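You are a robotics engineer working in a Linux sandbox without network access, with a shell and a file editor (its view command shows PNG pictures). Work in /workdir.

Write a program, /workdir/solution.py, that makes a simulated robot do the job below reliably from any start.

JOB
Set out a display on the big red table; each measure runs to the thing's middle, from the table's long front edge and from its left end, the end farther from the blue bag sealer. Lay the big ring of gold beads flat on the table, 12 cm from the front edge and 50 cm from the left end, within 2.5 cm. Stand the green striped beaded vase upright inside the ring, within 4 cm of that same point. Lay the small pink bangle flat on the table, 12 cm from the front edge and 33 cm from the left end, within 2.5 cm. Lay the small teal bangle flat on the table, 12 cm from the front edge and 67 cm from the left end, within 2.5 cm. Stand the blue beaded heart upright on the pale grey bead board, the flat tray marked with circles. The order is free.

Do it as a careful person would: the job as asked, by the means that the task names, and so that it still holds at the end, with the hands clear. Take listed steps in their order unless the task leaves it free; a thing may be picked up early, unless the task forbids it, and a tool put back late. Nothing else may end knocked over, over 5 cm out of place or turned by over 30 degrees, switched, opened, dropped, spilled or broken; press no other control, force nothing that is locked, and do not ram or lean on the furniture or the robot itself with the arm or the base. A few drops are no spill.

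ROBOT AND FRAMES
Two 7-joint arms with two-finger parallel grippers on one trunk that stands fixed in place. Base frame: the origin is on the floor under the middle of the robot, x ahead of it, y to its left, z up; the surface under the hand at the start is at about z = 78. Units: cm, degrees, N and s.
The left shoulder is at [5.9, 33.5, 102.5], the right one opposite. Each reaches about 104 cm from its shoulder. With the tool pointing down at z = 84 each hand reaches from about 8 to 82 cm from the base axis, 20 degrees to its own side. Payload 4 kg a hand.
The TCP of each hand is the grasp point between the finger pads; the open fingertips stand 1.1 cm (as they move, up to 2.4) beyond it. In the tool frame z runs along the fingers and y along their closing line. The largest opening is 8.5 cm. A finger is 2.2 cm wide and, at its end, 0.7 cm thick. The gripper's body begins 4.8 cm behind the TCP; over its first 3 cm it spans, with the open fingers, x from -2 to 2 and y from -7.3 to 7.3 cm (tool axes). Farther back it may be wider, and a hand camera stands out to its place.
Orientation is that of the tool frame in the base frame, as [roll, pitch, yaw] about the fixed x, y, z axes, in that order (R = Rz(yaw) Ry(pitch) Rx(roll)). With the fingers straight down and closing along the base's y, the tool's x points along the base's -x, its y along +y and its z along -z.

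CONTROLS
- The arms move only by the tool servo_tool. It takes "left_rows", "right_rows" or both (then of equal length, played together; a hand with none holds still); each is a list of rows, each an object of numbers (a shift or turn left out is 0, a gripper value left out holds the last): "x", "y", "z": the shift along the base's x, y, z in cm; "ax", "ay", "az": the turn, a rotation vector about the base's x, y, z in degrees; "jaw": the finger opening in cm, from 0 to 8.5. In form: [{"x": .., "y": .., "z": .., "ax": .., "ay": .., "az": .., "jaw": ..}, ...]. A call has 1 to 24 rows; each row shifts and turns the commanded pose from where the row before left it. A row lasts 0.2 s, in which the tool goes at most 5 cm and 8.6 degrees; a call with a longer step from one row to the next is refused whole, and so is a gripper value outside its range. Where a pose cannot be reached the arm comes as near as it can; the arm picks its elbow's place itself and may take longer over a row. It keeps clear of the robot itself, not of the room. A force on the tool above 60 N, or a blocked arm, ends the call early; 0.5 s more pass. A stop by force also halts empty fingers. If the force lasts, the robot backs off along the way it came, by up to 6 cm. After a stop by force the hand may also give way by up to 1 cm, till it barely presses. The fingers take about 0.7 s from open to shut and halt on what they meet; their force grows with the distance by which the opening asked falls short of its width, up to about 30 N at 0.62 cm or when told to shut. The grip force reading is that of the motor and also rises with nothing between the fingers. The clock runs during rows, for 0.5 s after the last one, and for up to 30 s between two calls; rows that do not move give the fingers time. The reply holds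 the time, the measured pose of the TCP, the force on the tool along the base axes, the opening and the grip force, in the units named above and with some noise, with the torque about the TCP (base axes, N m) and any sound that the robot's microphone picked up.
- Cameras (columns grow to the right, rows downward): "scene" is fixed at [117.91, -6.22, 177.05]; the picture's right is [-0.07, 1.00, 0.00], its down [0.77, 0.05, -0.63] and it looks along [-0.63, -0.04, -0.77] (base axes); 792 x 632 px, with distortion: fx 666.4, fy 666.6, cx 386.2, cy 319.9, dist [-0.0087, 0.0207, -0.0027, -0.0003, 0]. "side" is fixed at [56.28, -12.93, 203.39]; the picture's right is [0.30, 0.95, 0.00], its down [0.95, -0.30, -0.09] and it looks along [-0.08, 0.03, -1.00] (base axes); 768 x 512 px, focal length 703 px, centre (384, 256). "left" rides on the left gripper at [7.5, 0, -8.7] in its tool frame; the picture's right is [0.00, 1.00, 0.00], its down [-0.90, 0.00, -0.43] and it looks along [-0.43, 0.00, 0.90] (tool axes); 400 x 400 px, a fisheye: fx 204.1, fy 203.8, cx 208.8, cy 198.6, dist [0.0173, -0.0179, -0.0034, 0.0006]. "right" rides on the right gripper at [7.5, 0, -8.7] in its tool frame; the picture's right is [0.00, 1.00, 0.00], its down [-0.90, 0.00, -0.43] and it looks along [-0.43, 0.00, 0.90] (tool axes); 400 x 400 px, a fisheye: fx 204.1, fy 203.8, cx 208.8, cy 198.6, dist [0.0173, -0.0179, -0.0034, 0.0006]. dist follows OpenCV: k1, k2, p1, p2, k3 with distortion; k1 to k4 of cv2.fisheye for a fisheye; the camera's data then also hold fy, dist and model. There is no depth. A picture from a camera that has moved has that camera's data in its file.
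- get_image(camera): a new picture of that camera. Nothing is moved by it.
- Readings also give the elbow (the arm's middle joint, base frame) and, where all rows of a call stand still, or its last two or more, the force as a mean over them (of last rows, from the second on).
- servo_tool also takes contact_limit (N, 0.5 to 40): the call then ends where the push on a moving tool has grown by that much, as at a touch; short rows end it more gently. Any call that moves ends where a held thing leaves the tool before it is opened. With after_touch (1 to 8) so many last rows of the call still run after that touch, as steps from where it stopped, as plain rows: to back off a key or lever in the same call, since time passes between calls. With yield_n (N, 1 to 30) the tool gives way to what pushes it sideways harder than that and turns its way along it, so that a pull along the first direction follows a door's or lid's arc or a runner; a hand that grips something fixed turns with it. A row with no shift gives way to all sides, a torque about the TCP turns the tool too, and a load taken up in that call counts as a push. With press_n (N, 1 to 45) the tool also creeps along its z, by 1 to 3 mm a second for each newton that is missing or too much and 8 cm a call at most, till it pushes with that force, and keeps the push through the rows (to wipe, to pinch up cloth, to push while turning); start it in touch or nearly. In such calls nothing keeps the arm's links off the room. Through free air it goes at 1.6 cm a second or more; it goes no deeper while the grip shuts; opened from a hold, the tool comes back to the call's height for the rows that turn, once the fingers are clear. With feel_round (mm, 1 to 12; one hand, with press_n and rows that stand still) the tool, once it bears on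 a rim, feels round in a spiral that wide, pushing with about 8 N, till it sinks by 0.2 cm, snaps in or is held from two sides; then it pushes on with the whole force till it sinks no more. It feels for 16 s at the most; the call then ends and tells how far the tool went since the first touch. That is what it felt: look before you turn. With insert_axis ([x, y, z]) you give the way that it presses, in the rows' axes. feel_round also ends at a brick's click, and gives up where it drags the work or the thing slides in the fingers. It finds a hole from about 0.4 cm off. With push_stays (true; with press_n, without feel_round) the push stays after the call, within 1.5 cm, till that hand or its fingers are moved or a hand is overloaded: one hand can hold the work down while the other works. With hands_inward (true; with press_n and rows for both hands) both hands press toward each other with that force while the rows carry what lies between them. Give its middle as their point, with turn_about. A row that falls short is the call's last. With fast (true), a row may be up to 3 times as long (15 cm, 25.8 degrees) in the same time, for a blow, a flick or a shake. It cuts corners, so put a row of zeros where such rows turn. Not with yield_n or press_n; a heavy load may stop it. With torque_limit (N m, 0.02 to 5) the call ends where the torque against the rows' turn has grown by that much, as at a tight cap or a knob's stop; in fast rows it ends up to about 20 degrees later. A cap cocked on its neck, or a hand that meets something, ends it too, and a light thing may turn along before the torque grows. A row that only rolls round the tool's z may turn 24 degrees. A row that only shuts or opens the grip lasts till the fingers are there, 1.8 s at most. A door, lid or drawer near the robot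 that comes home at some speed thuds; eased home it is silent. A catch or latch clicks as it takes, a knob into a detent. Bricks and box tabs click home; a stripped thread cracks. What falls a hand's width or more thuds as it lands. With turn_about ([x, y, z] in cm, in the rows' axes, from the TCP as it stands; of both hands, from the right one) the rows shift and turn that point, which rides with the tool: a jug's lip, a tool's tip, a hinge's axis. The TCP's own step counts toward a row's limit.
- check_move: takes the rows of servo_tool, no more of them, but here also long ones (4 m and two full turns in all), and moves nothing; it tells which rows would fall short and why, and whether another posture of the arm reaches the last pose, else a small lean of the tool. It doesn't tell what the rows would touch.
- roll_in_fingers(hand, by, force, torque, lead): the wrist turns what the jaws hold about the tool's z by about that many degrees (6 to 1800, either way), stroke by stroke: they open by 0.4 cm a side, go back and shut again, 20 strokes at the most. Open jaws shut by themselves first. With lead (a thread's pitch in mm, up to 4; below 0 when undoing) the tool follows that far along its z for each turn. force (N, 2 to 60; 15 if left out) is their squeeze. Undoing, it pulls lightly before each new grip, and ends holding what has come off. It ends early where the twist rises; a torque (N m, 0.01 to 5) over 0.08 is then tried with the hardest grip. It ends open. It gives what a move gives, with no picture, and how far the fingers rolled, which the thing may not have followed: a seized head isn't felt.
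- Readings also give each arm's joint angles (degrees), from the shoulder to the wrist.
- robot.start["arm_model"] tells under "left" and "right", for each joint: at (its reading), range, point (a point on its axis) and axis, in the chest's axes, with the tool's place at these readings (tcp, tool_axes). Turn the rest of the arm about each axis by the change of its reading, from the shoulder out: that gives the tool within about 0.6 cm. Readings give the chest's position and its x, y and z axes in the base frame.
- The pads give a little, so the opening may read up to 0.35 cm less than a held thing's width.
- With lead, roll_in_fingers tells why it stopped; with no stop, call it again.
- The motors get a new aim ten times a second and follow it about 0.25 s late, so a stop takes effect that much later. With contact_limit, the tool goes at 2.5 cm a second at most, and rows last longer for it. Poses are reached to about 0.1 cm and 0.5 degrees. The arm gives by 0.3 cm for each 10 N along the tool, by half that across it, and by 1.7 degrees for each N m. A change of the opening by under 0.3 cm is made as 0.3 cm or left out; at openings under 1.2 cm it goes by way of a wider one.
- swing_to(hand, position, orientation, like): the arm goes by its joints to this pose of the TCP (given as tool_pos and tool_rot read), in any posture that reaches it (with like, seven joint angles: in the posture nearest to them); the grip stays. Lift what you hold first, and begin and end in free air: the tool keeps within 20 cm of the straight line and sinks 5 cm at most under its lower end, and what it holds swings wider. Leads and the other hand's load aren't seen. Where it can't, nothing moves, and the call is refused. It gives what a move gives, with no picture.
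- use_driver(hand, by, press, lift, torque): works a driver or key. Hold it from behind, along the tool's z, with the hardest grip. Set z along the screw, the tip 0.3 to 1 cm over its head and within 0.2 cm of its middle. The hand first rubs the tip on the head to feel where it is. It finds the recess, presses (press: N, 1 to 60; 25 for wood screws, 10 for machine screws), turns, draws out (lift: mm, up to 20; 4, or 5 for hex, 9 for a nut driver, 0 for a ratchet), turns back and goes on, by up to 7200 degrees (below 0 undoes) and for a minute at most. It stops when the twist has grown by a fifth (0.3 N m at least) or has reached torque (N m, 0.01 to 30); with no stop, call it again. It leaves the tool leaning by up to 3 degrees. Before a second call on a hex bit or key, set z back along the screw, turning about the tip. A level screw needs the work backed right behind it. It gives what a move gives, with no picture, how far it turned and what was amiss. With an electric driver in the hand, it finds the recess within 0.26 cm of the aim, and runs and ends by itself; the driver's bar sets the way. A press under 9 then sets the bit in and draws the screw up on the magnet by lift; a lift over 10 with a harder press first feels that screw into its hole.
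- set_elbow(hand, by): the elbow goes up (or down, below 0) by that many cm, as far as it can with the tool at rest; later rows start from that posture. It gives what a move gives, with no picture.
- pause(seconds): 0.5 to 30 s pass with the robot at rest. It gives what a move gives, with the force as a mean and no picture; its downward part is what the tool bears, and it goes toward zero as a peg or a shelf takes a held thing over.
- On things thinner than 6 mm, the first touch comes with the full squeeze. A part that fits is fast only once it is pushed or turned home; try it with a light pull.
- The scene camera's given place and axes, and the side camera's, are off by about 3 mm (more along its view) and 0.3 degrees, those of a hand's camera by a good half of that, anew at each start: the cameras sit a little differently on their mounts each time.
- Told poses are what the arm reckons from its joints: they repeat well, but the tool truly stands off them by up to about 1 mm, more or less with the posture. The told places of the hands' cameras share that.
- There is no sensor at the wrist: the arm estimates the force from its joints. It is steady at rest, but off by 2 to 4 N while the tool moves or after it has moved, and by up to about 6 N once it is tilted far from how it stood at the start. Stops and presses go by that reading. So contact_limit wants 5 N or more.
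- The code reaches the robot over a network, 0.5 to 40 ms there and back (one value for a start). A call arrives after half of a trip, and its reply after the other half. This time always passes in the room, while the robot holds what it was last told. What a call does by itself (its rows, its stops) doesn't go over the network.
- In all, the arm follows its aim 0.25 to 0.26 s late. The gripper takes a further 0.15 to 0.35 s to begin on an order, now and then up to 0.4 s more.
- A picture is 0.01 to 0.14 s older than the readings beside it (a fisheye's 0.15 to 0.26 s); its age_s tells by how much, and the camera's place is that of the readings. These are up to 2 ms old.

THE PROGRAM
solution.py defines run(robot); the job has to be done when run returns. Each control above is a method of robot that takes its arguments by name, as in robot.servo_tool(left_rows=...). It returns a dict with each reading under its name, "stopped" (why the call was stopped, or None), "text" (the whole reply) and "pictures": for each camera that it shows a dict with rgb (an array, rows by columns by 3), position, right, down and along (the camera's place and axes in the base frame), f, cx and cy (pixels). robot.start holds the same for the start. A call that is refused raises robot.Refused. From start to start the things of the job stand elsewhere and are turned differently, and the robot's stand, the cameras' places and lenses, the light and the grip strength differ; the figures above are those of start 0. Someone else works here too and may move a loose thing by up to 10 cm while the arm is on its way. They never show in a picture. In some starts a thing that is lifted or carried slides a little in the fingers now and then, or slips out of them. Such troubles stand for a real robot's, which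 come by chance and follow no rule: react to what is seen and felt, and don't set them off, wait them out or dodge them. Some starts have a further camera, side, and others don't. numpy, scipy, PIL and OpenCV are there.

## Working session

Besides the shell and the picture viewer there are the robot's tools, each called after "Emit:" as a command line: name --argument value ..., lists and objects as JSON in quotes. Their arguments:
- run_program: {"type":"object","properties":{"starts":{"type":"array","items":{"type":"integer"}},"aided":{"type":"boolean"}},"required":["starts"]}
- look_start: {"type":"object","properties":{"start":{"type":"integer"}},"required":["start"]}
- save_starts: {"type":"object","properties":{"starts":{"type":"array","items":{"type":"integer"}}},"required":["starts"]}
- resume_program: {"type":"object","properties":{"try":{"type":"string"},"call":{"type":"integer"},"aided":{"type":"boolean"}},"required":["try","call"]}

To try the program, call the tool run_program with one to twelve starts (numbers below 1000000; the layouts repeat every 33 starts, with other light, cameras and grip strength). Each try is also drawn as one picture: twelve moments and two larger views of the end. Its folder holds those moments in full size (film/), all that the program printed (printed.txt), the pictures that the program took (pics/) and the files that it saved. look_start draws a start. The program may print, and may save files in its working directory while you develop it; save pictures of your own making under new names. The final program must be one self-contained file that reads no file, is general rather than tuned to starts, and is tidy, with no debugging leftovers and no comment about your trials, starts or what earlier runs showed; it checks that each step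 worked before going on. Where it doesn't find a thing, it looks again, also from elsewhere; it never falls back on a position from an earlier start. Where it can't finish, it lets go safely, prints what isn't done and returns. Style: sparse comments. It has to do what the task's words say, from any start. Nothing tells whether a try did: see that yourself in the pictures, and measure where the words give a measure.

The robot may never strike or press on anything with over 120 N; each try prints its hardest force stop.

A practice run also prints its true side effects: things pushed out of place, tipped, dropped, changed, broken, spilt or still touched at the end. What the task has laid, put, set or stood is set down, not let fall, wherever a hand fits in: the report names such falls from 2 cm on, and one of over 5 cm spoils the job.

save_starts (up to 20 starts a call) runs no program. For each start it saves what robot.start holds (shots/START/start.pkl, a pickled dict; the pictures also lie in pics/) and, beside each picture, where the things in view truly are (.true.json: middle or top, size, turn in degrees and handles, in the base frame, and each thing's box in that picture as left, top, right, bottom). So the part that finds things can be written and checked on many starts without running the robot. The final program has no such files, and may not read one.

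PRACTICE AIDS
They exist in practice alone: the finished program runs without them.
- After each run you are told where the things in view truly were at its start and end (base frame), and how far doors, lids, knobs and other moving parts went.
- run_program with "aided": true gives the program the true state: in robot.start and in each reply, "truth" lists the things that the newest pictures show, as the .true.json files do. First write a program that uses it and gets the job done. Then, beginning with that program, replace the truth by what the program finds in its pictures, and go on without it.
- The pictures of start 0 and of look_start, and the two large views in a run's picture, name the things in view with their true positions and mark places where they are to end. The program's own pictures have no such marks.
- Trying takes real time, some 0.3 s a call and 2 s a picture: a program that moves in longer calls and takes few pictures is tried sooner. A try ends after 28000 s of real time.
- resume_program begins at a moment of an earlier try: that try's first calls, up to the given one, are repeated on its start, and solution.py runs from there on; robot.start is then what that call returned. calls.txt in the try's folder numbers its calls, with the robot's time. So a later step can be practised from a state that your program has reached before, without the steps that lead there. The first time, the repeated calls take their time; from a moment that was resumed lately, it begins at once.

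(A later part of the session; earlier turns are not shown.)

```bash
cd /workdir && cat src/b_vision.py
```

```text
class View:
    """One picture with its camera, and how much each pixel looks like each colour."""

    def __init__(self, picture):
        self.picture = picture
        self.at = np.array(picture['position'], float)
        self.axes = np.array([picture['right'], picture['down'], picture['along']], float)
        self.focal = np.array([picture['f'], picture.get('fy', picture['f'])])
        self.centre = np.array([picture['cx'], picture['cy']])
        self.fisheye = picture.get('model') == 'fisheye'
        rgb = cv2.GaussianBlur(picture['rgb'].astype(np.float32), (0, 0), 0.7)
        self.size = np.array(rgb.shape[1::-1])
        self.free = np.ones(rgb.shape[:2], np.float32)
        if self.fisheye:
            v, u = (np.indices(rgb.shape[:2]) - self.centre[::-1, None, None]) / self.focal[0]
            self.free *= (np.hypot(u, v) < 1.04) & (v < 0.58)
        log = np.log(rgb + 3)
        red, blue = log[..., 0] - log[..., 1] - 0.12, log[..., 2] - log[..., 1] + 0.08
        lit = ramp(rgb.max(2) / np.median(rgb.max(2)[self.free > 0]), 0.3, 0.6)
        blue_fringe = cv2.dilate(ramp(blue - np.maximum(red, 0), 0.05, 0.2), np.ones((7, 7)))
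        self.colours = {
            'gold': ramp(-blue, 0.35, 0.9) * ramp(red, -0.2, 0.0) * ramp(-red, -0.95, -0.7),
            'pink': ramp(blue - 0.2 * red, 0.03, 0.15) * ramp(red, 0.15, 0.4) * lit * (1 - blue_fringe),
            'teal': ramp(-red, 0.08, 0.35) * ramp(blue, -0.3, -0.1) * ramp(-blue, -0.5, -0.3),
            'blue': ramp(blue - np.maximum(red, 0), 0.15, 0.45) * ramp(red, -0.55, -0.35),
            'green': ramp(-red, 0.0, 0.35) * ramp(-blue, 0.1, 0.45),
            'grey': ramp(-np.abs(red), -0.17, -0.09) * ramp(-np.abs(blue), -0.17, -0.09) * lit,
            'table': ramp(red, 0.1, 0.24) * ramp(-np.abs(blue - 0.1 * red), -0.3, -0.18)}

    def project(self, points):
        x, y, z = np.moveaxis((points - self.at) @ self.axes.T, -1, 0)
        k = self.picture.get('dist')
        if self.fisheye:
            radius = np.hypot(x, y) + 1e-9
            t = np.minimum(np.arctan2(radius, z), 1.4)
            scale = t * (1 + k[0] * t ** 2 + k[1] * t ** 4 + k[2] * t ** 6 + k[3] * t ** 8) / radius
            u, v = x * scale, y * scale
        else:
            u, v = (np.clip(a / np.maximum(z, 1e-3), -1.5, 1.5) for a in (x, y))
            if k is not None:
                r2 = u * u + v * v
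                scale = 1 + k[0] * r2 + k[1] * r2 ** 2 + k[4] * r2 ** 3
                u, v = (u * scale + 2 * k[2] * u * v + k[3] * (r2 + 2 * u * u),
                        v * scale + 2 * k[3] * u * v + k[2] * (r2 + 2 * v * v))
        return np.stack([u, v], -1) * self.focal + self.centre

    def rough_ray(self, pixel):
        uv = (np.asarray(pixel) - self.centre) / self.focal
        radius = np.hypot(*uv) + 1e-9
        return np.r_[uv, radius / np.tan(radius) if self.fisheye else 1.0] @ self.axes

    def read(self, points, *colours):
        """For a 2-D array of points: whether each is in sight, then its share of each colour."""
        pixels = self.project(points).astype(np.float32)
        images = [self.free] + [self.colours[c] * self.free for c in colours]
        return [cv2.remap(image, pixels, None, cv2.INTER_LINEAR) for image in images]

    def outline(self, parts, window=None):
        """The soft silhouette of convex parts, within a window (left, top, right, bottom)."""
        window = np.r_[0, 0, self.size] if window is None else window
        width, height = window[2:] - window[:2]
        fine = 4 if max(width, height) < 160 else 2
        canvas = np.zeros((height * fine, width * fine), np.uint8)
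        for part in parts:
            if ((part - self.at) @ self.axes[2]).max() > 0:
                corners = (self.project(part) - window[:2] + 0.5) * fine - 0.5
                hull = cv2.convexHull(corners.astype(np.float32))
                cv2.fillConvexPoly(canvas, np.round(hull * 16).astype(np.int32), 255, cv2.LINE_8, 4)
        small = cv2.resize(canvas, (width, height), interpolation=cv2.INTER_AREA)
        return cv2.GaussianBlur(small.astype(np.float32) / 255, (0, 0), 1.0)

    def without(self, parts):
        """The same view with whatever these convex parts cover taken out of sight."""
        view = copy.copy(self)
        view.free = self.free * (self.outline(parts) < 0.02)
        return view


def level_grid(near, reach, step, z):
    """Points on a level plane: round a known place, or else over all that the arms can reach."""
    low, high = ((25, -90), (115, 75)) if near is None else (near[:2] - reach, near[:2] + reach)
    x, y = np.meshgrid(np.arange(low[0], high[0], step), np.arange(low[1], high[1], step), indexing='ij')
    return np.stack([x, y, np.full(x.shape, z)], -1)


def kernel_points(reach, step):
    span = np.arange(-round(reach / step), round(reach / step) + 1) * step
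    return np.stack(np.meshgrid(span, span, indexing='ij'), -1)


def local_mean(values, seen, kernel):
    """The mean of the seen values under the kernel at each cell, and the share that is seen."""
    kernel = (kernel / kernel.sum()).astype(np.float32)
    share = cv2.filter2D(seen, -1, kernel, borderType=cv2.BORDER_CONSTANT)
    return cv2.filter2D(values, -1, kernel, borderType=cv2.BORDER_CONSTANT) / np.maximum(share, 0.05), share


def largest_patch(mask):
    labels, count = ndimage.label(mask)
    return labels == 1 + np.argmax(np.bincount(labels.ravel())[1:]) if count else mask


def find_corner(views):
    """The table's front left corner, with x into the table and y along its front edge, or None."""
    step, front, left = 0.2, [], []
    grid = level_grid(np.array([50.0, 25.0]), np.array([32.0, 60.0]), step, TABLE_Z)
    for view in views:
        seen, red = view.read(grid, 'table')
        top = largest_patch(cv2.GaussianBlur(red, (0, 0), 1.0) > 0.5)
        sure = top & ndimage.binary_erosion(seen > 0.99, iterations=5)
        i, j = top.argmax(0), np.arange(top.shape[1])
        front.append(grid[i, j][sure[i, j]] - (step / 2, 0, 0))
        i, j = np.arange(top.shape[0]), top.shape[1] - 1 - top[:, ::-1].argmax(1)
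        left.append(grid[i, j][sure[i, j]] + (0, step / 2, 0))
    front, left = np.vstack(front), np.vstack(left)
    if not len(front) or not len(left):
        return None

    def edge(points, normal):
        offsets = np.sort(points @ normal)
        counts = np.searchsorted(offsets, offsets + 0.5) - np.arange(len(offsets))
        first = counts.argmax()
        return counts[first] * step, offsets[first:first + counts[first]].mean()

    yaws = np.arange(-25, 25, 0.1)
    lengths = np.array([edge(front, direction(yaw))[0] + edge(left, direction(yaw + 90))[0] for yaw in yaws])
    yaw = yaws[lengths > 0.98 * lengths.max()].mean()
    (front_length, depth), (left_length, across) = edge(front, direction(yaw)), edge(left, direction(yaw + 90))
    if front_length < 25 or left_length < 12:
        return None
    return Place(depth * direction(yaw) + across * direction(yaw + 90) + TABLE_Z * UP, turn('z', yaw))


def find_board(view, near=None):
    """The bead board as a grey rectangle of its size with red table round it, or None."""
    step = 0.5
    grid = level_grid(None if near is None else near.at, 28.0, step, TABLE_Z + BOARD_RIM)
    seen, grey, red = view.read(grid, 'grey', 'table')
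    offsets, best = kernel_points(17.0, step), (0.62, None)
    for yaw in range(0, 180, 5):
        outside = (np.abs(offsets @ turn('z', yaw)[:2, :2]) - BOARD_HALF).max(-1)
        inner, inner_seen = local_mean(grey - 2 * red, seen, (outside < 0) * np.where(outside > -1.5, 3.0, 1.0))
        outer, outer_seen = local_mean(red - grey, seen, (outside > 0) & (outside < 1.5))
        score = np.where((inner_seen > 0.5) & (outer_seen > 0.6), (2 * inner + outer) / 3, 0)
        cell = np.unravel_index(score.argmax(), score.shape)
        if score[cell] > best[0]:
            best = score[cell], Place(np.r_[grid[cell][:2], TABLE_Z], turn('z', yaw))
    return best[1]


def fit_hoop(view, hoop, floor, start):
    """Centres a circle on the hoop's beads. Gives None unless beads show all along the part that is in sight."""
    at, spokes = start.copy(), ellipse(1, 1, 0, 120)
    offsets = np.linspace(-0.9, 0.9, 19) * hoop.bead
    for _ in range(6):
        at[2] = floor(at) + hoop.bead / 2
        seen, colour = view.read(at + spokes[:, None] * (hoop.radius + offsets)[:, None], hoop.colour)
        whole = seen[:, 4:-4].min(1) > 0.9
        weight = colour.sum(1) * whole
        normal = spokes[:, :2].T @ (spokes[:, :2] * weight[:, None]) + np.eye(2)
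        at[:2] += np.linalg.solve(normal, spokes[:, :2].T @ (colour @ offsets * whole))
    sectors = whole.reshape(8, -1).mean(1) > 0.6
    beads, beside = ((colour[:, band].max(1) * whole).reshape(8, -1).mean(1)[sectors] for band in (np.s_[6:-6], [0, -1]))
    if sectors.sum() < (2 if hoop.radius > 5 else 3) or (beads > 0.03 + 1.5 * beside).mean() < 0.74:
        return None
    return Place(np.r_[at[:2], floor(at)], np.eye(3))


def find_hoop(view, hoop, floor, near=None):
    """A ring or bangle that lies flat, or None; floor gives the height of what lies under a point."""
    step = hoop.bead / 6
    if near is None:
        grid = level_grid(None, None, step, TABLE_Z + hoop.bead / 2)
    else:
        grid = level_grid(near.at, 22.0, step, floor(near.at) + hoop.bead / 2)
    seen, colour = view.read(grid, hoop.colour)
    off = np.abs(np.linalg.norm(kernel_points(hoop.radius + 1.5 * hoop.bead, step), axis=-1) - hoop.radius) / hoop.bead
    beads, share = local_mean(colour, seen, off < 0.35)
    score = np.where(share > 0.35, beads - 2 * local_mean(colour, seen, (off > 0.9) & (off < 1.5))[0], 0)
    starts = [grid[np.unravel_index(score.argmax(), score.shape)]] if score.max() > hoop.faintest else []
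    starts += [] if near is None else [near.at]
    return next(filter(None, (fit_hoop(view, hoop, floor, start) for start in starts)), None)


def fit_outline(views, solid, place_of, count):
    """Fits count numbers, from which place_of makes a place, to the thing's colour. Gives the place and the overlap."""
    x, steps = np.zeros(count), np.eye(count)
    scales, shown = [], []
    for view in views:
        scales.append(view.focal[0] / np.linalg.norm(placed(solid.middle * UP, place_of(x)) - view.at))
        disc = cv2.getStructuringElement(cv2.MORPH_ELLIPSE, (int(min(solid.weave * scales[-1], 31)) | 1,) * 2)
        closed = cv2.morphologyEx(view.colours[solid.colour] * view.free, cv2.MORPH_CLOSE, disc)
        shown.append(np.maximum(closed, ndimage.binary_erosion(ndimage.binary_fill_holes(closed > 0.5))))

    def drawn(view, values, window):
        place = place_of(values)
        return view.outline([placed(part, place) for part in solid.parts], window).ravel()

    for step in (0.8, 0.8, 0.5, 0.4, 0.3, 0.2, 0.15, 0.15, 0.15):
        normal, pull, common, either = 0.02 * steps, np.zeros(count), 0.0, 1.0
        for view, scale, target in zip(views, scales, shown):
            pixels = view.project(placed(np.vstack(solid.parts), place_of(x)))
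            window = np.clip([pixels.min(0) - 2.5 * scale, pixels.max(0) + 2.5 * scale], 0, view.size).astype(int).ravel()
            if (window[2:] - window[:2]).min() < 6:
                continue
            area = np.s_[window[1]:window[3], window[0]:window[2]]
            weight = view.free[area].ravel() / scale
            model, target = drawn(view, x, window) * weight, target[area].ravel() * weight
            slope = np.array([drawn(view, x + step * d, window) - drawn(view, x - step * d, window) for d in steps])
            slope *= weight / (2 * step)
            normal, pull = normal + slope @ slope.T, pull + slope @ (target - model)
            common, either = common + np.minimum(model, target).sum(), either + np.maximum(model, target).sum()
        x += np.clip(np.linalg.solve(normal, pull), -2, 2)
    return place_of(x), common / either


def fit_resting(view, solid, rest, middle, yaw, floor):
    """Fits where a thing rests, upright or fallen as rest says, from a guess at its middle and its yaw."""
    round_from_above = solid.parts is VASE and upright(rest)

    def place_of(x):
        axes = turn('z', yaw + (0 if round_from_above else 12 * x[2])) @ rest.axes
        at = np.r_[middle[:2] + x[:2] - solid.middle * axes[:2, 2], 0]
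        return Place(at + (floor(middle) + rest.at[2]) * UP, axes)
    return fit_outline([view], solid, place_of, 2 if round_from_above else 3)


def fit_held(views, solid, tool, held):
    """Fits where a thing sits in the tool's frame after sliding and turning between the pads."""
    def in_hand(x):
        spin = turn('y', 8 * x[2])
        return Place(spin @ held.at + (x[0], x[3], x[1]), spin @ held.axes)

    def place_of(x):
        return Place(placed(in_hand(x).at, tool), tool.axes @ in_hand(x).axes)
    place, overlap = fit_outline(views, solid, place_of, 4)
    return within(place, tool), overlap


def find_solid(view, solid, floor, near=None):
    """The heart or the vase, upright or fallen, or None."""
    standing = Place(np.zeros(3), np.eye(3))
    patches, _ = ndimage.label(ndimage.binary_closing(view.colours[solid.colour] * view.free > 0.5, iterations=4))
    sizes = np.bincount(patches.ravel())[1:]
    spots = [np.argwhere(patches == 1 + i).mean(0)[::-1] for i in np.argsort(-sizes)[:4] if sizes[i] > 60]

    def guesses(heights):
        for spot, height in itertools.product(spots, heights):
            ray = view.rough_ray(spot)
            middle = view.at + ray * (TABLE_Z + height - view.at[2]) / min(ray[2], -1e-3)
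            if 25 < middle[0] < 95 and -85 < middle[1] < 70 and (near is None or gap(middle, near.at) < 35):
                yield middle

    yaws, heights = ((0,), [solid.middle, 28.0]) if solid.parts is VASE else ((0, 60, 120), [solid.middle])
    trials = [(standing, middle, yaw) for middle in guesses(heights) for yaw in yaws]
    trials += [(solid.lying, middle, yaw) for middle in guesses([5.0]) for yaw in range(0, 360, 60)]
    if near is not None:
        rest = standing if upright(near) else solid.lying
        trials.insert(0, (rest, placed(solid.middle * UP, near), heading_of(near.axes[:, 0])))
    best = 0.6, None
    for rest, middle, yaw in trials:
        place, overlap = fit_resting(view, solid, rest, middle, yaw, floor)
        seen = view.read(placed(np.vstack(solid.parts), place)[None])[0].mean()
        if overlap > best[0] + 0.02 and (seen > 0.45 if upright(rest) else seen > 0.7 and overlap > 0.75):
            best = overlap, place
        if best[0] > 0.9:
            break
    return best[1]


def find_clutter(views, solids, hoops, board):
    """Points above the table through which no picture shows bare table, board or hoop."""
    flat = level_grid(None, None, 1.0, TABLE_Z)
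    top = flat[largest_patch(sum(view.read(flat, 'table')[1] for view in views) > 0.9)]
    if len(top) < 100:
        return np.zeros((0, 3))
    extent = Delaunay(top[cv2.convexHull(top[:, :2].astype(np.float32), returnPoints=False)[:, 0], :2])
    points = flat.reshape(-1, 3) + np.arange(1.5, 13.0, 1.5)[:, None, None] * UP
    looks, bare = np.zeros((2,) + points.shape[:2])
    for view in views:
        view = view.without(solids)
        on_board = view.colours['grey'] * view.outline(board)
        view.colours = {'bare': np.maximum.reduce([view.colours['table'], on_board, view.outline(hoops)])}
        seen, clear = view.read(points, 'bare')
        behind = view.at + (points - view.at) * (TABLE_Z - view.at[2]) / (points[..., 2:] - view.at[2])
        seen = (seen > 0.99) & (extent.find_simplex(behind[..., :2]) >= 0)
        looks += seen
        bare += seen * clear
    return points[(looks >= 2) & (bare < 0.5)]
```

```bash
cd /workdir && cat src/c_arm.py
```

```text
def hand_balls(opening):
    half, tip = opening / 2, fingertip(opening)
    balls = [(0, 0, -9.5, 4.0), (0, 0, -14, 4.3), (0, 0, -19, 4.5), (0, 0, -25, 5.0), (0, 0, -31, 5.5),
             (7.5, 0, -10.5, 2.6), (5.0, 0, -13, 3.0)]
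    for side in (-1, 1):
        balls += [(0, side * (half + 0.2), tip - 0.6, 0.6), (0, side * (half + 0.5), tip - 2.4, 1.2),
                  (0, side * (half + 1.3), tip - 4.6, 1.8), (0, side * (half / 2 + 3.2), -6.8, 2.2)]
    return np.array(balls)


def finger_parts(opening):
    half, tip = opening / 2, fingertip(opening)
    parts = [box((-2.0, 2.4), (y, y + 3.0), (-8.5, -5.5)) for y in np.arange(-7.5, 7.5, 3.0)]
    for side in (-1, 1):
        knuckle = box((-1.4, 1.4), side * np.array([half - 0.1, half + 2.6]), (tip - 4.4,))
        parts.append(box((-1.15, 1.15), side * np.array([half - 0.1, half + 0.9]), (tip - 4.4, tip + 0.05)))
        parts.append(np.vstack([knuckle, box((-0.8, 0.8), (side * (half + 1.0),), (tip - 1.6,))]))
        parts.append(np.vstack([knuckle, box((-2.0, 2.0), side * np.array([0.8, 5.0]), (-7.5,))]))
    return parts


class Arm:
    """One arm with its gripper and camera."""

    def __init__(self, robot, side, readings):
        self.robot, self.side, self.readings = robot, side, readings
        self.outward = 1 if side == 'left' else -1
        self.shoulder = SHOULDER * (1, self.outward, 1)
        self.lookout = np.array([46.0, 30.0 * self.outward, 119.0, 0.0, 10.0])
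        self.posture = None
        self.load = None

    def opening(self):
        return min(float(self.readings[f'{self.side}_opening']), OPEN)

    def tool(self):
        return Place(np.array(self.readings[f'{self.side}_tool_pos']), turn('xyz', self.readings[f'{self.side}_tool_rot']))

    def pose(self):
        at, axes = self.tool()
        heading = self.bearing(at) + wrap(heading_of(axes[:, 1]) + 90 - self.bearing(at))
        return np.r_[at, heading, np.degrees(np.arctan2(axes[2, 0], -axes[2, 2]))]

    def bearing(self, point):
        return heading_of(point[:2] - self.shoulder[:2])

    def holds(self, name):
        return -0.2 - 0.15 * BODIES[name].width < self.opening() - BODIES[name].width < 0.8

    def fingers(self):
        return [placed(part, self.tool()) for part in finger_parts(self.opening())]

    def look(self):
        return View(self.robot.get_image(camera=self.side)['pictures'][self.side]).without(self.fingers())

    def spread(self, poses, balls):
        """For rows of poses, with the elbow up: the balls of hand and arm, the wrist's reach and its bend."""
        axes = tool_axes(poses)
        wrist = poses[:, :3] - HAND * axes[..., 2]
        reach = np.linalg.norm(wrist - self.shoulder, axis=1, keepdims=True)
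        along = (wrist - self.shoulder) / reach
        above = UP - along * along[:, 2:]
        run = (UPPER_ARM ** 2 - FOREARM ** 2 + reach ** 2) / (2 * reach)
        rise = np.sqrt(np.maximum(UPPER_ARM ** 2 - run ** 2, 0)) / np.linalg.norm(above, axis=1, keepdims=True)
        elbow = self.shoulder + along * run + above * rise
        bend = np.degrees(np.arccos(np.clip(((wrist - elbow) * axes[..., 2]).sum(1) / FOREARM, -1, 1)))
        limbs = [wrist + (elbow - wrist) * share for share in (0.25, 0.5, 0.75, 1.0)]
        limbs += [elbow + (self.shoulder - elbow) * share for share in (0.25, 0.5)]
        centres = np.concatenate([poses[:, None, :3] + balls[:, :3] @ axes.transpose(0, 2, 1), np.stack(limbs, 1)], 1)
        return centres, np.r_[balls[:, 3], np.full(len(limbs), 6.0)], reach[:, 0], bend

    def rows(self, poses):
        at, axes = self.tool()
        axes = np.concatenate([axes[None], tool_axes(poses)])
        turns = np.degrees(Rotation.from_matrix(axes[1:] @ axes[:-1].transpose(0, 2, 1)).as_rotvec())
        steps = np.c_[np.diff(np.vstack([at, poses[:, :3]]), axis=0), turns]
        return [dict(zip(('x', 'y', 'z', 'ax', 'ay', 'az'), step)) for step in steps.tolist()]

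    def play(self, rows, **limits):
        self.readings.update(self.robot.servo_tool(**{f'{self.side}_rows': rows}, **limits))
        return self.readings['stopped']

    def reaches(self, poses):
        return 'fall short' not in self.robot.check_move(**{f'{self.side}_rows': self.rows(np.array(poses))})['text']

    def move(self, target, speed, feel=False):
        """Goes straight to a pose, easing in and out. With feel it ends at a touch and tells whether it did."""
        start = self.pose()
        length = max(np.linalg.norm((target - start)[:3]), 0.6 * np.linalg.norm((target - start)[3:]))
        count = int(1.5 * length / speed) + 2
        if count > 22:
            return self.move((start + target) / 2, speed, feel) or self.move(target, speed, feel)
        share = np.linspace(0, 1, count + 1)[1:, None]
        rows = self.rows(start + (target - start) * share ** 2 * (3 - 2 * share)) + [{}, {}]
        stopped = self.play(rows, **({'contact_limit': 6.0} if feel else {}))
        if self.load is not None and not self.holds(self.load):
            raise Trouble(f'the {self.load} slipped out of the fingers')
        if stopped and not feel:
            raise Trouble(f'the {self.side} arm was {stopped}')
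        if not stopped and np.linalg.norm((self.pose() - target)[:3]) > 1.5:
            raise Trouble(f'the {self.side} arm fell short')
        return bool(stopped)

    def jaw(self, opening):
        self.play([{'jaw': float(opening)}, {}])

    def swing(self, pose, posture):
        """Changes by the joints to the posture for grips from above ('down') or from the side ('level')."""
        shoulder_turn = -self.outward * self.bearing(pose[:3] - HAND * tool_axes(pose)[:, 2])
        like = [float(shoulder_turn)] + {'down': [10, 0, 70, 0, 90, 0], 'level': [30, 0, 110, 88, -90, -12]}[posture]
        with warnings.catch_warnings():
            warnings.simplefilter('ignore')
            angles = Rotation.from_matrix(tool_axes(pose)).as_euler('xyz', degrees=True).tolist()
        self.readings.update(self.robot.swing_to(hand=self.side, position=pose[:3].tolist(), orientation=angles, like=like))
        if self.readings['stopped']:
            raise Trouble(f"the {self.side} arm was {self.readings['stopped']}")
        self.posture = posture


class Space:
    """The points that an arm and its load keep clear of."""

    def __init__(self, points):
        self.tree = cKDTree(np.vstack([np.zeros((1, 3))] + [p.reshape(-1, 3) for p in points]))

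    def rate(self, arm, poses, balls):
        """For rows of poses: how strained and crowded each is, and its least clearance (-inf out of reach)."""
        centres, radii, reach, bend = arm.spread(poses, balls)
        clearance = np.minimum(self.tree.query(centres, distance_upper_bound=12.0)[0], 12.0) - radii
        wanted = np.minimum(2.0 + radii, 5.0)
        cost = (np.maximum(wanted - clearance, 0) ** 2).sum(1) + np.maximum(reach - 67, 0) + np.maximum(34 - reach, 0)
        return cost, np.where((reach > 26.5) & (reach < 71) & (bend < 110), clearance.min(1), -np.inf)

    def cost(self, arm, poses, balls):
        cost, clearance = self.rate(arm, poses, balls)
        return np.where(clearance > 0, cost, np.inf)

    def routes(self, arm, target, balls, climb, allowed):
        """Clear ways to the target, best first: straight, raised at a price of climb for each cm, or round a side."""
        start = arm.pose()
        least = np.clip(self.rate(arm, np.array([start, target]), balls)[1].min() - 0.3, -3.0, 0.5)
        sideways = direction(heading_of(target - start) + 90)
        options = [(0, [start, target])]
        for rise in (0, 3, 7, 12, 20, 40):
            top = max(start[2], target[2], min(max(start[2], target[2]) + rise, CEILING))
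            a, b = (shifted(end, (top - end[2]) * UP) for end in (start, target))
            vias = [shifted(a + (b - a) * share, aside * sideways)
                    for share in (0.25, 0.5, 0.75) for aside in (-22, -14, -8, -4, 4, 8, 14, 22)]
            options += [(rise, [start, a, b, target])] + [(rise, [start, a, v, b, target]) for v in vias if allowed(v)]
        legs = [np.linalg.norm(np.diff(way, axis=0)[:, :3], axis=1) for _, way in options]
        prices = [leg.sum() + climb * rise + len(leg) for (rise, _), leg in zip(options, legs)]
        found = []
        for i in np.argsort(prices):
            if len(found) >= 4 and prices[i] > min(cost for cost, _ in found):
                break
            way = options[i][1]
            poses = np.vstack([np.linspace(a, b, int(leg / 2) + 4) for a, b, leg in zip(way, way[1:], legs[i])])
            cost, clearance = self.rate(arm, poses, balls)
            if clearance.min() > least:
                found.append((prices[i] + 0.3 * cost.mean() * (legs[i].sum() + 5), i))
        return [[b for a, b in zip(options[i][1], options[i][1][1:]) if np.abs(b - a).max() > 0.01]
                for _, i in sorted(found)[:4]]
```

```bash
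cd /workdir && cat src/d_job.py; cat src/z_dev.py
```

```text
class Table:
    """What is known of the table and the things on it."""

    def __init__(self):
        self.corner = None
        self.where = {}
        self.unsure = set()
        self.views = []
        self.clutter = np.zeros((0, 3))

    def point(self, from_front, from_left):
        return placed(np.array([from_front, -from_left, 0.0]), self.corner)

    def inset(self, point):
        """How far a point lies inside the table's front edge and left end."""
        depth, across, _ = (point[:3] - self.corner.at) @ self.corner.axes
        return min(depth, -across)

    def board_inset(self, point):
        board = self.where.get('board')
        return -np.inf if board is None else (BOARD_HALF - np.abs((point[:3] - board.at) @ board.axes)[:2]).min()

    def floor(self, point):
        return TABLE_Z + (BOARD_FLOOR if self.board_inset(point) > 0 else 0.0)

    def balls(self, names):
        return [placed_balls(BODIES[name].balls, self.where[name]) for name in names if name in self.where]

    def shapes(self, names, margin):
        return [part for balls in self.balls(names) for part in surface(balls, margin)]

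    def find(self, view, name):
        near = self.where.get(name)
        view = view.without([placed(np.vstack(solid.parts), self.where[other])
                             for other, solid in SOLIDS.items() if other != name and other in self.where])
        if name == 'board':
            return find_board(view, near)
        if name in HOOPS:
            return find_hoop(view, HOOPS[name], self.floor, near)
        return find_solid(view, SOLIDS[name], self.floor, near)

    def measure(self, view, name):
        """Takes a thing's place from a close view, and tells whether it was seen."""
        place = self.find(view, name)
        if place is not None:
            self.where[name] = place
            self.unsure.discard(name)
        return place is not None

    def glance(self, views, names):
        """Checks known places against distant views; a thing that is new, moved or unseen becomes unsure."""
        for name in names:
            old = self.where.get(name)
            nearest = sorted(views, key=lambda view: 0 if old is None else gap(view.at, old.at))
            new = next(filter(None, (self.find(view, name) for view in nearest)), None)
            if new is None:
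                self.unsure.add(name)
            elif old is None or upright(new) != upright(old) or gap(new.at, old.at) > (1.0 if name in HOOPS else 2.5):
                self.where[name] = new
                self.unsure.add(name)

    def map_clutter(self):
        discs = [placed(ellipse(hoop.radius + hoop.bead, hoop.radius + hoop.bead, hoop.bead / 2), self.where[name])
                 for name, hoop in HOOPS.items() if name in self.where]
        board = [placed(ellipse(1, 1, 0) * 0.7 + corner, self.where['board'])
                 for corner in box(*np.outer(BOARD_HALF, (-1, 1)), (BOARD_RIM,))] if 'board' in self.where else []
        points = find_clutter(self.views, self.shapes(SOLIDS, 1.5), discs, [np.vstack(board)] if board else [])
        for balls in self.balls(BODIES):
            points = points[(np.linalg.norm(points[:, None] - balls[:, :3], axis=2) - balls[:, 3]).min(1) > 2.5]
        self.clutter = points[[self.board_inset(point) < -1 for point in points]] if len(points) else points

    def space(self, ignore=(), more=()):
        return Space([self.clutter, *self.shapes(set(BODIES) - set(ignore), 0.0), *more])

    def done(self, name):
        place = self.where.get(name)
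        if place is None or self.corner is None or not upright(place):
            return False
        if name == 'heart':
            return self.board_inset(place.at) > 3
        if name == 'vase':
            return self.done('ring') and gap(place.at, self.where['ring'].at) < 2.2
        return gap(place.at, self.point(FROM_FRONT, FROM_LEFT[name])) < 1.4

    def goals(self, name):
        """The points where a thing may be set for good now, the best first."""
        if name in HOOPS:
            return [self.point(FROM_FRONT, FROM_LEFT[name])]
        if name == 'vase':
            return [self.where['ring'].at] if self.done('ring') else []
        if 'board' not in self.where or any(self.board_inset(self.where[n].at) > -3 for n in HOOPS if n in self.where):
            return []
        return list(placed(box((0, -3, 3), (0, -1.5, 1.5), (BOARD_FLOOR,)), self.where['board']))

    def spare_spots(self, name):
        """Points near a thing where it would be in the way of nothing, the nearest first."""
        goals = [self.point(FROM_FRONT, from_left) for from_left in FROM_LEFT.values()]
        spots = [self.point(depth, along) for depth in (10, 14, 18) for along in range(9, 112, 4)]
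        spots = [spot for spot in spots if min(gap(spot, goal) for goal in goals) > 16]
        return sorted(spots, key=lambda spot: gap(spot, self.where[name].at))[:12]


def grips(arm, name, place):
    """Poses in which the arm could take a thing, and how awkward each is."""
    bearing, options = arm.bearing(place.at), []
    if name in HOOPS:
        for side, swivel, tilt in itertools.product((-90, 90), range(-60, 61, 12), range(0, 41, 4)):
            pose = np.r_[place.at, bearing + swivel, tilt]
            tip = HOOPS[name].radius * direction(pose[3] + side) + min(tilt / 36, 0.7) * direction(pose[3])
            tip[2] = 0.2 + 1.1 * np.sin(np.radians(tilt))
            options.append((shifted(pose, tip - fingertip(HOOPS[name].bead) * tool_axes(pose)[:, 2]), swivel))
    elif name == 'heart' and upright(place):
        for end, tilt in itertools.product((0, 180), range(0, 41, 2)):
            swivel = wrap(heading_of(place.axes[:, 0]) + end - bearing)
            pose = np.r_[place.at + 7.0 * UP, bearing + swivel, tilt]
            if abs(swivel) < 125:
                options.append((shifted(pose, -0.9 * tool_axes(pose)[:, 2]), swivel))
    elif name == 'vase' and upright(place):
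        options = [(np.r_[place.at + 25.7 * UP, bearing - arm.outward * (55 + swivel), 90], swivel) for swivel in (0, -10, 10, 20)]
    return (np.array([pose for pose, _ in options]).reshape(-1, 5),
            np.array([0.3 * min(pose[4], 45) + (swivel / 25) ** 2 for pose, swivel in options]))


def settings(arm, name, held, spots):
    """Poses that stand a held thing upright on one of the spots, and how awkward each is."""
    tilt = np.degrees(np.arctan2(held.axes[0, 2], -held.axes[2, 2]))
    usual, swivels = (-55 * arm.outward, (0, -10, 10, 20)) if name == 'vase' else (0, range(-72, 73, 12))
    options = [(np.r_[spot, arm.bearing(spot) + usual - arm.outward * swivel, tilt], gap(spot, spots[0]) + (swivel / 25) ** 2)
               for spot in spots for swivel in swivels]
    poses = np.array([pose for pose, _ in options]).reshape(-1, 5)
    poses[:, :3] -= tool_axes(poses) @ held.at
    return poses, np.array([cost for _, cost in options])


def way_in(name, pose):
    """The shift from a grip to where the fingers are clear of the thing."""
    return -13 * tool_axes(pose)[:, 2] if name == 'vase' else 7 * UP


def viewpoints(target, headings, tilts, distances):
    """Poses whose camera sees the target clear of the fingers, in the order given."""
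    options = np.array([np.r_[target, heading, tilt, distance]
                        for heading, distance, tilt in itertools.product(headings, distances, tilts)])
    axes = tool_axes(options)
    options[:, :3] -= axes[..., 2] * options[:, 5:] + 5 * axes[..., 0]
    return options[options[:, 2] <= CEILING, :5]


class Job:
    def __init__(self, robot):
        self.robot = robot
        readings = dict(robot.start)
        self.arms = [Arm(robot, side, readings) for side in ('left', 'right')]
        self.table = Table()
        self.tries = Counter()
        self.failed_grips = {name: [] for name in TASKS}
        self.set_aside = set()

    def other(self, arm):
        return self.arms[arm is self.arms[0]]

    def space(self, arm, ignore=()):
        other = self.other(arm)
        centres, radii, _, _ = other.spread(other.pose()[None], hand_balls(other.opening()))
        return self.table.space(ignore, [surface(np.c_[centres[0], radii], 1.0)])

    def follow(self, arm, target, held=None):
        """Takes the hand, with its load if held says how it sits, to a pose by a way that is clear and in reach."""
        balls = hand_balls(arm.opening())
        if held is None:
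            routes = self.space(arm).routes(arm, target, balls, 0.0, lambda pose: pose[0] > 30)
        else:
            balls = np.vstack([balls, placed_balls(BODIES[arm.load].balls, held)])
            routes = self.space(arm, [arm.load]).routes(
                arm, target, balls, 4.0, lambda pose: self.table.inset(placed(held.at, tool_place(pose))) > 8)
        route = next((route for route in routes if not route or arm.reaches(route)), None)
        if route is None:
            raise Trouble(f'the {arm.side} arm finds no clear way')
        for pose in route:
            arm.move(pose, FAST if held is None else STEADY)

    def change_posture(self, arm, posture):
        """Swings the empty hand high above the table, where it is farthest from the vase."""
        spots = [np.array([44.0, arm.outward * y, CEILING]) for y in (12, 32, 52)]
        spot = max(spots, key=lambda at: min(gap(at, self.table.where['vase'].at), 26) if 'vase' in self.table.where else 0)
        poses = {'down': np.r_[spot, arm.bearing(spot), 8], 'level': np.r_[spot, arm.bearing(spot) - 55 * arm.outward, 90]}
        self.follow(arm, poses[arm.posture])
        arm.swing(poses[posture], posture)

    def travel(self, arm, target):
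        """Takes an empty hand to a pose, with the other one out of the way unless it holds something."""
        other = self.other(arm)
        if other.load is None and target is not arm.lookout:
            self.travel(other, other.lookout)
        if arm.posture is None:
            arm.move(shifted(arm.pose(), (arm.lookout - arm.pose())[2] * UP), FAST)
            arm.swing(arm.lookout, 'down')
        posture = 'level' if target[4] > 75 else 'down'
        if posture != arm.posture:
            self.change_posture(arm, posture)
        if np.abs(arm.pose() - target).max() > 1.0:
            self.follow(arm, target)

    def look(self, arm):
        self.table.views.append(arm.look())
        return self.table.views[-1]

    def look_from(self, options):
        """Looks from the best of the options: pairs of an arm and rows of poses, the earlier ones preferred."""
        rated = [(cost + i, arm, pose) for arm, poses in options if len(poses)
                 for space in [self.space(arm) if self.other(arm).load else self.table.space()]
                 for i, (cost, pose) in enumerate(zip(space.cost(arm, poses, hand_balls(OPEN)), poses))]
        cost, arm, pose = min(rated, key=lambda option: option[0], default=(np.inf, None, None))
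        if cost == np.inf:
            raise Trouble('no hand can get a close look')
        self.travel(arm, pose)
        return self.look(arm)

    def survey(self):
        """Looks over the whole table from both lookouts and with the fixed cameras."""
        for arm in sorted(self.arms, key=lambda arm: arm.pose()[2]):
            self.travel(arm, arm.lookout)
            if arm.opening() < OPEN - 0.5:
                arm.jaw(OPEN)
        self.table.views = []
        self.table.glance([self.look(arm) for arm in self.arms], ['vase', 'heart', 'board', *HOOPS])
        self.table.corner = self.table.corner or find_corner(self.table.views)
        self.search([name for name in ('vase', 'heart', 'board', *HOOPS) if name not in self.table.where])
        for camera in ('scene', 'side'):
            if camera in self.robot.start['pictures']:
                self.table.views.append(View(self.robot.get_image(camera=camera)['pictures'][camera]))
        self.table.map_clutter()

    def search(self, names):
        """Looks from further places for things that aren't found, and for the table's corner."""
        for (swivel, distance, tilt), arm in itertools.product(((-20, 56, 28), (28, 46, 10), (-35, 46, 10), (10, 58, 28)), self.arms[::-1]):
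            names = [name for name in names if name not in self.table.where]
            if not names and self.table.corner is not None:
                return
            at = arm.shoulder + distance * direction(swivel * arm.outward)
            self.travel(arm, np.r_[at[:2], CEILING - 1, swivel * arm.outward, tilt])
            self.table.glance([self.look(arm)], names)
            self.table.corner = self.table.corner or find_corner([view for view in self.table.views if view.fisheye])

    def inspect(self, name):
        """Measures a thing from close by, and searches for it if it isn't where it was."""
        for _ in range(2):
            self.search([name])
            if name not in self.table.where:
                break
            place = self.table.where[name]
            top = placed(30 * UP, place) if name == 'vase' and upright(place) else placed(3 * UP, place)
            arms = sorted(self.arms, key=lambda arm: gap(arm.shoulder, top))
            distances = (11, 14) if top[2] > 100 else (20, 27, 34)
            options = [(arm, viewpoints(top, arm.bearing(top) + np.array([0, -30, 30]), (5, 15, 28, 40), distances))
                       for arm in arms if gap(arm.shoulder, top) < gap(arms[0].shoulder, top) + 8]
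            if self.table.measure(self.look_from(options), name):
                return
            del self.table.where[name]
        raise Trouble(f'the {name} is not to be seen')

    def best_setting(self, space, arm, name, held, spots):
        poses, awkward = settings(arm, name, held, spots)
        if not len(poses):
            return np.inf, None
        hand = hand_balls(BODIES[name].jaw)
        load = placed_balls(BODIES[name].balls * (1, 1, 1, 0 if name == 'vase' else 1), held)
        costs = awkward + space.cost(arm, poses, np.vstack([hand, load]))
        costs += space.cost(arm, np.array([shifted(pose, way_in(name, pose)) for pose in poses]), hand)
        return costs.min(), poses[costs.argmin()]

    def plan(self, name, spots):
        """The arm and grip that best take a thing to one of the spots, or None."""
        place, space = self.table.where[name], self.table.space([name])
        hand, best = hand_balls(BODIES[name].jaw), (np.inf, None)
        for arm in self.arms:
            poses, costs = grips(arm, name, place)
            if not len(poses):
                continue
            costs += space.cost(arm, poses, hand)
            costs += space.cost(arm, np.array([shifted(pose, way_in(name, pose)) for pose in poses]), hand)
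            for failed_arm, failed in self.failed_grips[name]:
                costs += 8 * (failed_arm is arm) * (np.abs(poses - failed) < (2, 2, 2, 8, 3)).all(1)
            for i in np.argsort(costs):
                if costs[i] >= best[0]:
                    break
                cost = costs[i] + self.best_setting(space, arm, name, within(place, tool_place(poses[i])), spots)[0]
                if cost < best[0]:
                    best = cost, (arm, poses[i])
        return best[1]

    def aim(self, arm, name, pose, limit):
        """Looks at the thing once more and gives the grip that follows its small shift."""
        old = self.table.where[name]
        if not self.table.measure(arm.look(), name):
            raise Trouble(f'the {name} has gone from under the hand')
        new = self.table.where[name]
        swivel = (heading_of(new.axes[:, 0]) - heading_of(old.axes[:, 0]) + 90) % 180 - 90
        if gap(new.at, old.at) > limit or abs(swivel) > 15 or upright(new) != upright(old):
            raise Trouble(f'the {name} has moved')
        shift = new.at - old.at
        if name == 'vase':  # seen from the side, its distance is less sure than it was from above
            shift = tool_axes(pose)[:, 1] * (shift @ tool_axes(pose)[:, 1])
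            self.table.where[name] = Place(old.at + shift, old.axes)
        return np.r_[old.at + shift + turn('z', swivel) @ (pose[:3] - old.at), pose[3] + swivel, pose[4]]

    def take(self, arm, name, pose):
        """Closes the hand on a thing, looking at it on the way in, and lifts it. Gives its place in the tool's frame."""
        body, out = BODIES[name], way_in(name, pose)
        if name == 'vase':
            self.travel(arm, shifted(pose, out + 12 * UP))
            self.aim(arm, name, pose, 4.0)
            if arm.move(shifted(pose, out), STEADY, feel=True):
                raise Trouble('the hand met something on its way to the vase')
        else:
            self.travel(arm, shifted(pose, out))
            arm.jaw(body.jaw)
        for share, limit in ((0.5, 2.5), (0.0, 1.2)):
            pose = self.aim(arm, name, pose, limit)
            arm.move(shifted(pose, out * min(2 * share + 0.5, 1)), SLOW, feel=True)
            if arm.move(shifted(pose, out * share), SLOW, feel=True) and np.linalg.norm((arm.pose() - pose)[:3]) > 0.5:
                raise Trouble(f'the hand met something on its way to the {name}')
        if np.linalg.norm((arm.pose() - pose)[:3]) > 0.12:
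            arm.move(pose, SLOW, feel=True)
        if name != 'vase':
            self.aim(arm, name, pose, 0.9)
        arm.jaw(0)
        if not arm.holds(name):
            raise Trouble(f'the fingers missed the {name}')
        arm.load = name
        self.table.unsure.add(name)
        held = within(self.table.where[name], arm.tool())
        arm.move(shifted(arm.pose(), body.lift * UP), SLOW)
        return held if name in HOOPS else Place(held.at * (1, 0, 1), held.axes)

    def watch(self, arm, name, held):
        """Has the free hand look at a held heart or vase from the side, and gives how it sits now."""
        helper, tool = self.other(arm), arm.tool()
        self.table.where[name] = Place(placed(held.at, tool), tool.axes @ held.axes)
        middle = placed(0.6 * SOLIDS[name].middle * UP, self.table.where[name])
        across = helper.bearing(middle) + (arm.pose()[3] - helper.bearing(middle)) % 180 - 90
        headings = across + np.sign(helper.bearing(middle) - across) * np.array([0, 20, 40, 60])
        view = self.look_from([(helper, viewpoints(middle, headings, (45, 35), (22, 29)))])
        view = view.without(arm.fingers())
        self.table.measure(view, 'ring' if name == 'vase' else 'board')
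        seen, overlap = fit_held([view, arm.look()], SOLIDS[name], tool, held)
        print('watch', name, seen.at - held.at, np.degrees(np.arctan2(seen.axes[0, 2], -seen.axes[2, 2]) - np.arctan2(held.axes[0, 2], -held.axes[2, 2])), overlap)
        self.travel(helper, helper.lookout)
        return held

    def put(self, arm, name, held, spots_for):
        """Carries a held thing to one of its spots, sets it down and draws the hand back."""
        lift, pose = BODIES[name].lift * UP, None
        for looked in (False, True):
            pose = self.best_setting(self.table.space([name]), arm, name, held, spots_for(name))[1]
            if pose is None:
                raise Trouble(f'there is no room to set the {name} down')
            self.follow(arm, shifted(pose, lift), held)
            if name in SOLIDS and not looked:
                held = self.watch(arm, name, held)
        if name == 'vase' or np.linalg.norm((arm.pose() - pose)[:3] - lift) > 0.2:
            arm.move(shifted(pose, lift), SLOW)
        if arm.move(shifted(pose, (0.0 if name in HOOPS else -0.5) * UP), SLOW, feel=True) and arm.pose()[2] > pose[2] + 1.0:
            arm.move(shifted(pose, lift), SLOW)
            raise Trouble(f'the {name} met something before it was down')
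        self.table.where[name] = Place(placed(held.at, tool_place(pose)), np.eye(3) if name in HOOPS else tool_axes(pose) @ held.axes)
        self.release(arm, name)

    def release(self, arm, name):
        arm.load = None
        if name in SOLIDS:
            arm.jaw(min(arm.opening() + 0.7, OPEN))
        arm.jaw(BODIES[name].jaw)
        arm.move(shifted(arm.pose(), way_in(name, arm.pose())), STEADY)

    def shift(self, name, spots_for):
        """Moves a thing to one of its spots. Tells whether there was a way to try it."""
        self.table.map_clutter()
        plan = self.plan(name, spots_for(name))
        if plan is None:
            return False
        arm, pose = plan
        self.tries[name] += 1
        origin, held = self.table.where[name].at, None
        try:
            held = self.take(arm, name, pose)
            self.put(arm, name, held, spots_for)
        except (Trouble, self.robot.Refused) as trouble:
            print(trouble)
            self.failed_grips[name].append(plan)
            self.let_go(arm, name, held, origin)
        else:
            self.inspect(name)
        return True

    def let_go(self, arm, name, held, origin):
        """After a step that failed: sets down what is still held, and backs the hand away."""
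        self.table.unsure.add(name)
        if arm.load and arm.holds(name):
            try:
                if held is not None:
                    return self.put(arm, name, held, lambda _: [origin] + self.table.spare_spots(name))
            except (Trouble, self.robot.Refused) as trouble:
                print(trouble)
        if arm.load and arm.holds(name):
            arm.move(shifted(arm.pose(), -25 * UP), SLOW, feel=True)
        if arm.pose()[2] < self.table.floor(origin) + (27 if name == 'vase' else 13):
            self.release(arm, name)
        arm.load = None

    def step(self):
        """Moves the next thing that needs it. Tells whether there was anything to try."""
        table = self.table
        todo = [name for name in TASKS if not table.done(name) and name in table.where and self.tries[name] < 5]
        for name in todo:
            support = {'heart': 'board', 'vase': 'ring'}.get(name)
            if support in table.unsure:
                self.inspect(support)
            if table.goals(name):
                self.inspect(name)
                if table.done(name) or self.shift(name, table.goals):
                    return True
        for name in reversed(todo):
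            if name not in self.set_aside:
                self.set_aside.add(name)
                self.inspect(name)
                if self.shift(name, table.spare_spots):
                    return True
        for name in [name for name in ('board', *TASKS) if name in table.unsure and name in table.where]:
            self.inspect(name)
        return any(not table.done(name) and name not in todo and name in table.where and self.tries[name] < 5 for name in TASKS)

    def run(self):
        for _ in range(20):
            try:
                self.survey()
                if self.table.corner is None or not self.step():
                    break
            except (Trouble, self.robot.Refused) as trouble:
                print(trouble)
        for arm in self.arms:
            try:
                self.travel(arm, arm.lookout)
            except (Trouble, self.robot.Refused) as trouble:
                print(trouble)
        left = [task for name, task in TASKS.items() if not self.table.done(name)]
        print('Not done: ' + '; '.join(left) if left else 'The display is set out.')


def run(robot):
    Job(robot).run()


# ---- development logging (not in the final file) ----
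import pickle, time, traceback
np.set_printoptions(precision=2, suppress=True, linewidth=200)
LOG, CALLS = [], []
def note(*a):
    with open('out.txt', 'a') as f: _print(*a, file=f)
def stack():
    return '>'.join(f.name for f in traceback.extract_stack()[:-2] if f.name in ('survey','search','inspect','take','put','watch','release','let_go','aim','change_posture','follow','stand_up'))
class Spy:
    def __init__(s, r): s.r = r; s.start = r.start; s.Refused = r.Refused; s.st = {k: v for k, v in r.start.items() if k not in ('pictures', 'arm_model')}; s.n = 0
    def __getattr__(s, name):
        def f(**kw):
            s.n += 1
            try: r = getattr(s.r, name)(**kw)
            except s.Refused as e: note(s.n, name, 'REFUSED', e); raise
            s.st.update({k: v for k, v in r.items() if k not in ('pictures',)})
            if name == 'get_image':
                LOG.append(dict(tag=stack(), n=s.n, cam=kw['camera'], pic=r['pictures'][kw['camera']], truth=r.get('truth'), st=dict(s.st))); note(s.n, 'pic', len(LOG) - 1, kw['camera'], stack())
            elif name == 'check_move':
                if 'fall short' in r['text']: note(s.n, 'check', r['text'][:400])
            else:
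                h = kw.get('hand') or ('left' if 'left_rows' in kw else 'right')
                CALLS.append((stack(), h, dict(s.st)))
                note(s.n, name[:5], h[0], 't=%.0f' % r['clock'], Arm(None, h, r).pose(), 'o', r[h + '_opening'], 'F', r[h + '_contact_force'], 'q', np.round(r[h + '_joint angles']).astype(int).tolist(), stack(), (r['stopped'] or '')[:70], *[l for l in r['text'].split('\n') if 'sound' in l or 'hear' in l or 'thud' in l or 'short' in l])
            return r
        return f
_find, _plan, _print = Table.find, Job.plan, print
def print(*a):
    note('PRINT', *a)
    if a[0] != 'watch': _print(*a)
def find(self, view, name):
    p = _find(self, view, name)
    note('     find', name, None if p is None else (p.at, '%.0f' % heading_of(p.axes[:, 0]), 'up' if upright(p) else 'LYING'))
    return p
def plan(self, name, spots):
    t = time.time(); p = _plan(self, name, spots); note('   PLAN', name, p and (p[0].side, p[1]), '%.1fs' % (time.time() - t))
    CALLS.append(('plan', name, dict(where={k: tuple(v) for k, v in self.table.where.items()}, clutter=self.table.clutter.astype(np.float16), corner=tuple(self.table.corner))))
    return p
Table.find, Job.plan = find, plan
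def run(robot):
    job = Job(Spy(robot))
    try: job.run()
    finally:
        note('CORNER', job.table.corner and job.table.corner.at, 'WHERE', {k: v.at for k, v in job.table.where.items()})
        pickle.dump(LOG, open('log.pkl', 'wb')); pickle.dump(CALLS, open('calls.pkl', 'wb'))
```

```bash
cd /workdir && cat tv.py common.py t10.py; ls runs; ls runs/007_start1 | head; cat src_old/* | wc -l
```

```text
import time,sys
exec(''.join(open('src/'+f).read() for f in ('a_head.py','b_vision.py','c_arm.py','d_job.py')))
from common import *
np.set_printoptions(precision=2,suppress=True,linewidth=200)
def mkview(pic,st,cam):
    v=View(pic)
    return v.without(Arm(None,cam,st).fingers()) if cam in('left','right') else v
def ev(e): return mkview(e['pic'],e['st'],e['cam'])
def floor_of(T):
    b=[t for t in T if t['name']=='bead board' and 'top' in t]
    if not b: return lambda p:78.
    b=b[0]['top']; return lambda p:78.5 if abs(p[0]-b[0])<7.5 and abs(p[1]-b[1])<12 else 78.
def rep(S):
    for k in S:
        v=S[k]; ok=np.array([x for x in v if x is not None])
        print(f'{k:34s} {len(ok)}/{len(v)}',*( ('mean',ok.mean(0),'maxabs',np.abs(ok).max(0)) if len(ok) else ()))
def L(run): return pickle.load(open(glob.glob(f'runs/{run}')[0]+'/log.pkl','rb'))
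def show(run,idx,cols=4,w=400,fn='v/a.png'):
    l=L(run); ims=[]
    for i in idx:
        im=(255*(l[i]['pic']['rgb']/255.)**0.8).astype(np.uint8).copy(); cv2.putText(im,f"{i} {l[i]['cam']} {l[i]['tag']}",(5,390),0,0.5,(255,255,0),1); ims.append(im)
    mont(ims,cols,fn,w=w)
import pickle, json, glob, numpy as np, cv2
def load(s): return pickle.load(open(f'shots/{s}/start.pkl','rb'))
def truth(s):
    out={}
    for f in sorted(glob.glob(f'shots/{s}/pics/*.true.json')):
        for t in json.load(open(f))['things']:
            k=(t['name'],tuple(t.get('centre',t.get('top',[]))))
            out[k]=t
    return list(out.values())
def mont(ims,cols,fn,w=None):
    if w: ims=[cv2.resize(i,(w,int(i.shape[0]*w/i.shape[1])),interpolation=cv2.INTER_AREA) for i in ims]
    H=max(i.shape[0] for i in ims);W=max(i.shape[1] for i in ims)
    rows=(len(ims)+cols-1)//cols
    M=np.zeros((rows*H,cols*W,3),np.uint8)
    for k,i in enumerate(ims):
        if i.ndim==2: i=np.dstack([i]*3)
        M[k//cols*H:k//cols*H+i.shape[0],k%cols*W:k%cols*W+i.shape[1]]=i
    cv2.imwrite(fn,M[...,::-1])
def project(pic,P):
    P=np.asarray(P,float); d=P-np.asarray(pic['position'])
    x=d@np.asarray(pic['right']); y=d@np.asarray(pic['down']); z=d@np.asarray(pic['along'])
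    k=pic.get('dist'); f=pic['f']; fy=pic.get('fy',f)
    if pic.get('model')=='fisheye':
        r=np.hypot(x,y)+1e-9; t=np.arctan2(r,z); td=t*(1+k[0]*t**2+k[1]*t**4+k[2]*t**6+k[3]*t**8)
        u,v=x/r*td,y/r*td
    else:
        u,v=x/z,y/z
        if k is not None:
            r2=u*u+v*v; s=1+k[0]*r2+k[1]*r2*r2+k[4]*r2**3
            u,v=u*s+2*k[2]*u*v+k[3]*(r2+2*u*u), v*s+k[2]*(r2+2*v*v)+2*k[3]*u*v
    return np.stack([f*u+pic['cx'],fy*v+pic['cy']],-1)
def sample(pic,P,img=None):
    uv=project(pic,P).astype(np.float32)
    return cv2.remap(pic['rgb'] if img is None else img,uv[...,0],uv[...,1],cv2.INTER_CUBIC)
def getp(s,name): return [t for t in truth(s) if t['name']==name]
def logs(pat='runs/00[45]_*'):
    for d in sorted(glob.glob(pat)):
        try: L=pickle.load(open(d+'/log.pkl','rb'))
        except Exception: continue
        for e in L: e['run']=d; yield e
def th(e,name): return [t for t in e['truth'] if t['name']==name]
from tv import *
from collections import defaultdict
S=defaultdict(list); bad=[]
for e in logs():
    if e['cam'] not in('left','right') or e['tag'] in ('vase at','vase held','vase near'): continue
    v=ev(e); T=Table(); fl=floor_of(e['truth']); T.floor=fl
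    for k,n in (('heart','beaded heart'),('vase','striped beaded vase')):
        for t in th(e,n): T.where[k]=Place(np.array(t['centre'])-(0,0,5.45 if k=='heart' else 15.35),turn('z',t['yaw']))
    bs=sorted([np.array(t['centre']) for t in th(e,'bead bangle')],key=lambda c:-c[1]); rg=[np.array(t['centre']) for t in th(e,'bead ring')]
    tr={'ring':rg[0] if rg else None}
    if len(bs)==2: tr.update(pink=bs[0],teal=bs[1])
    for k,c in tr.items():
        if c is None or c[2]>79.4: continue
        seen=v.read(placed(ellipse(HOOPS[k].radius,HOOPS[k].radius,0),Place(c,np.eye(3)))[None])[0].mean()
        for near in (False,True):
            T.where.pop(k,None)
            if near: T.where[k]=Place(c+(0.5,-0.5,0),np.eye(3))
            p=T.find(v,k); d=np.linalg.norm(c-v.at)
            if p is not None and gap(p.at,c)>1.5: bad.append((e['run'][5:],e['tag'],k,near,p.at-c,round(d),round(seen,1)))
            elif seen>0.6: S[f"{k} {'near' if near else 'any'} {int(d//15)*15}"].append(None if p is None else (p.at-c)[:2])
rep(dict(sorted(S.items()))); print(len(bad)); [print(b) for b in bad[:25]]
003_start0
004_start3
005_start0
005_start1
005_start10
005_start16
005_start2
005_start22
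005_start23
005_start5
005_start6
005_start9
006_start1
007_start1
calls.pkl
calls.txt
film
film.png
log.pkl
out.txt
pics
printed.txt
solution.py
340
```

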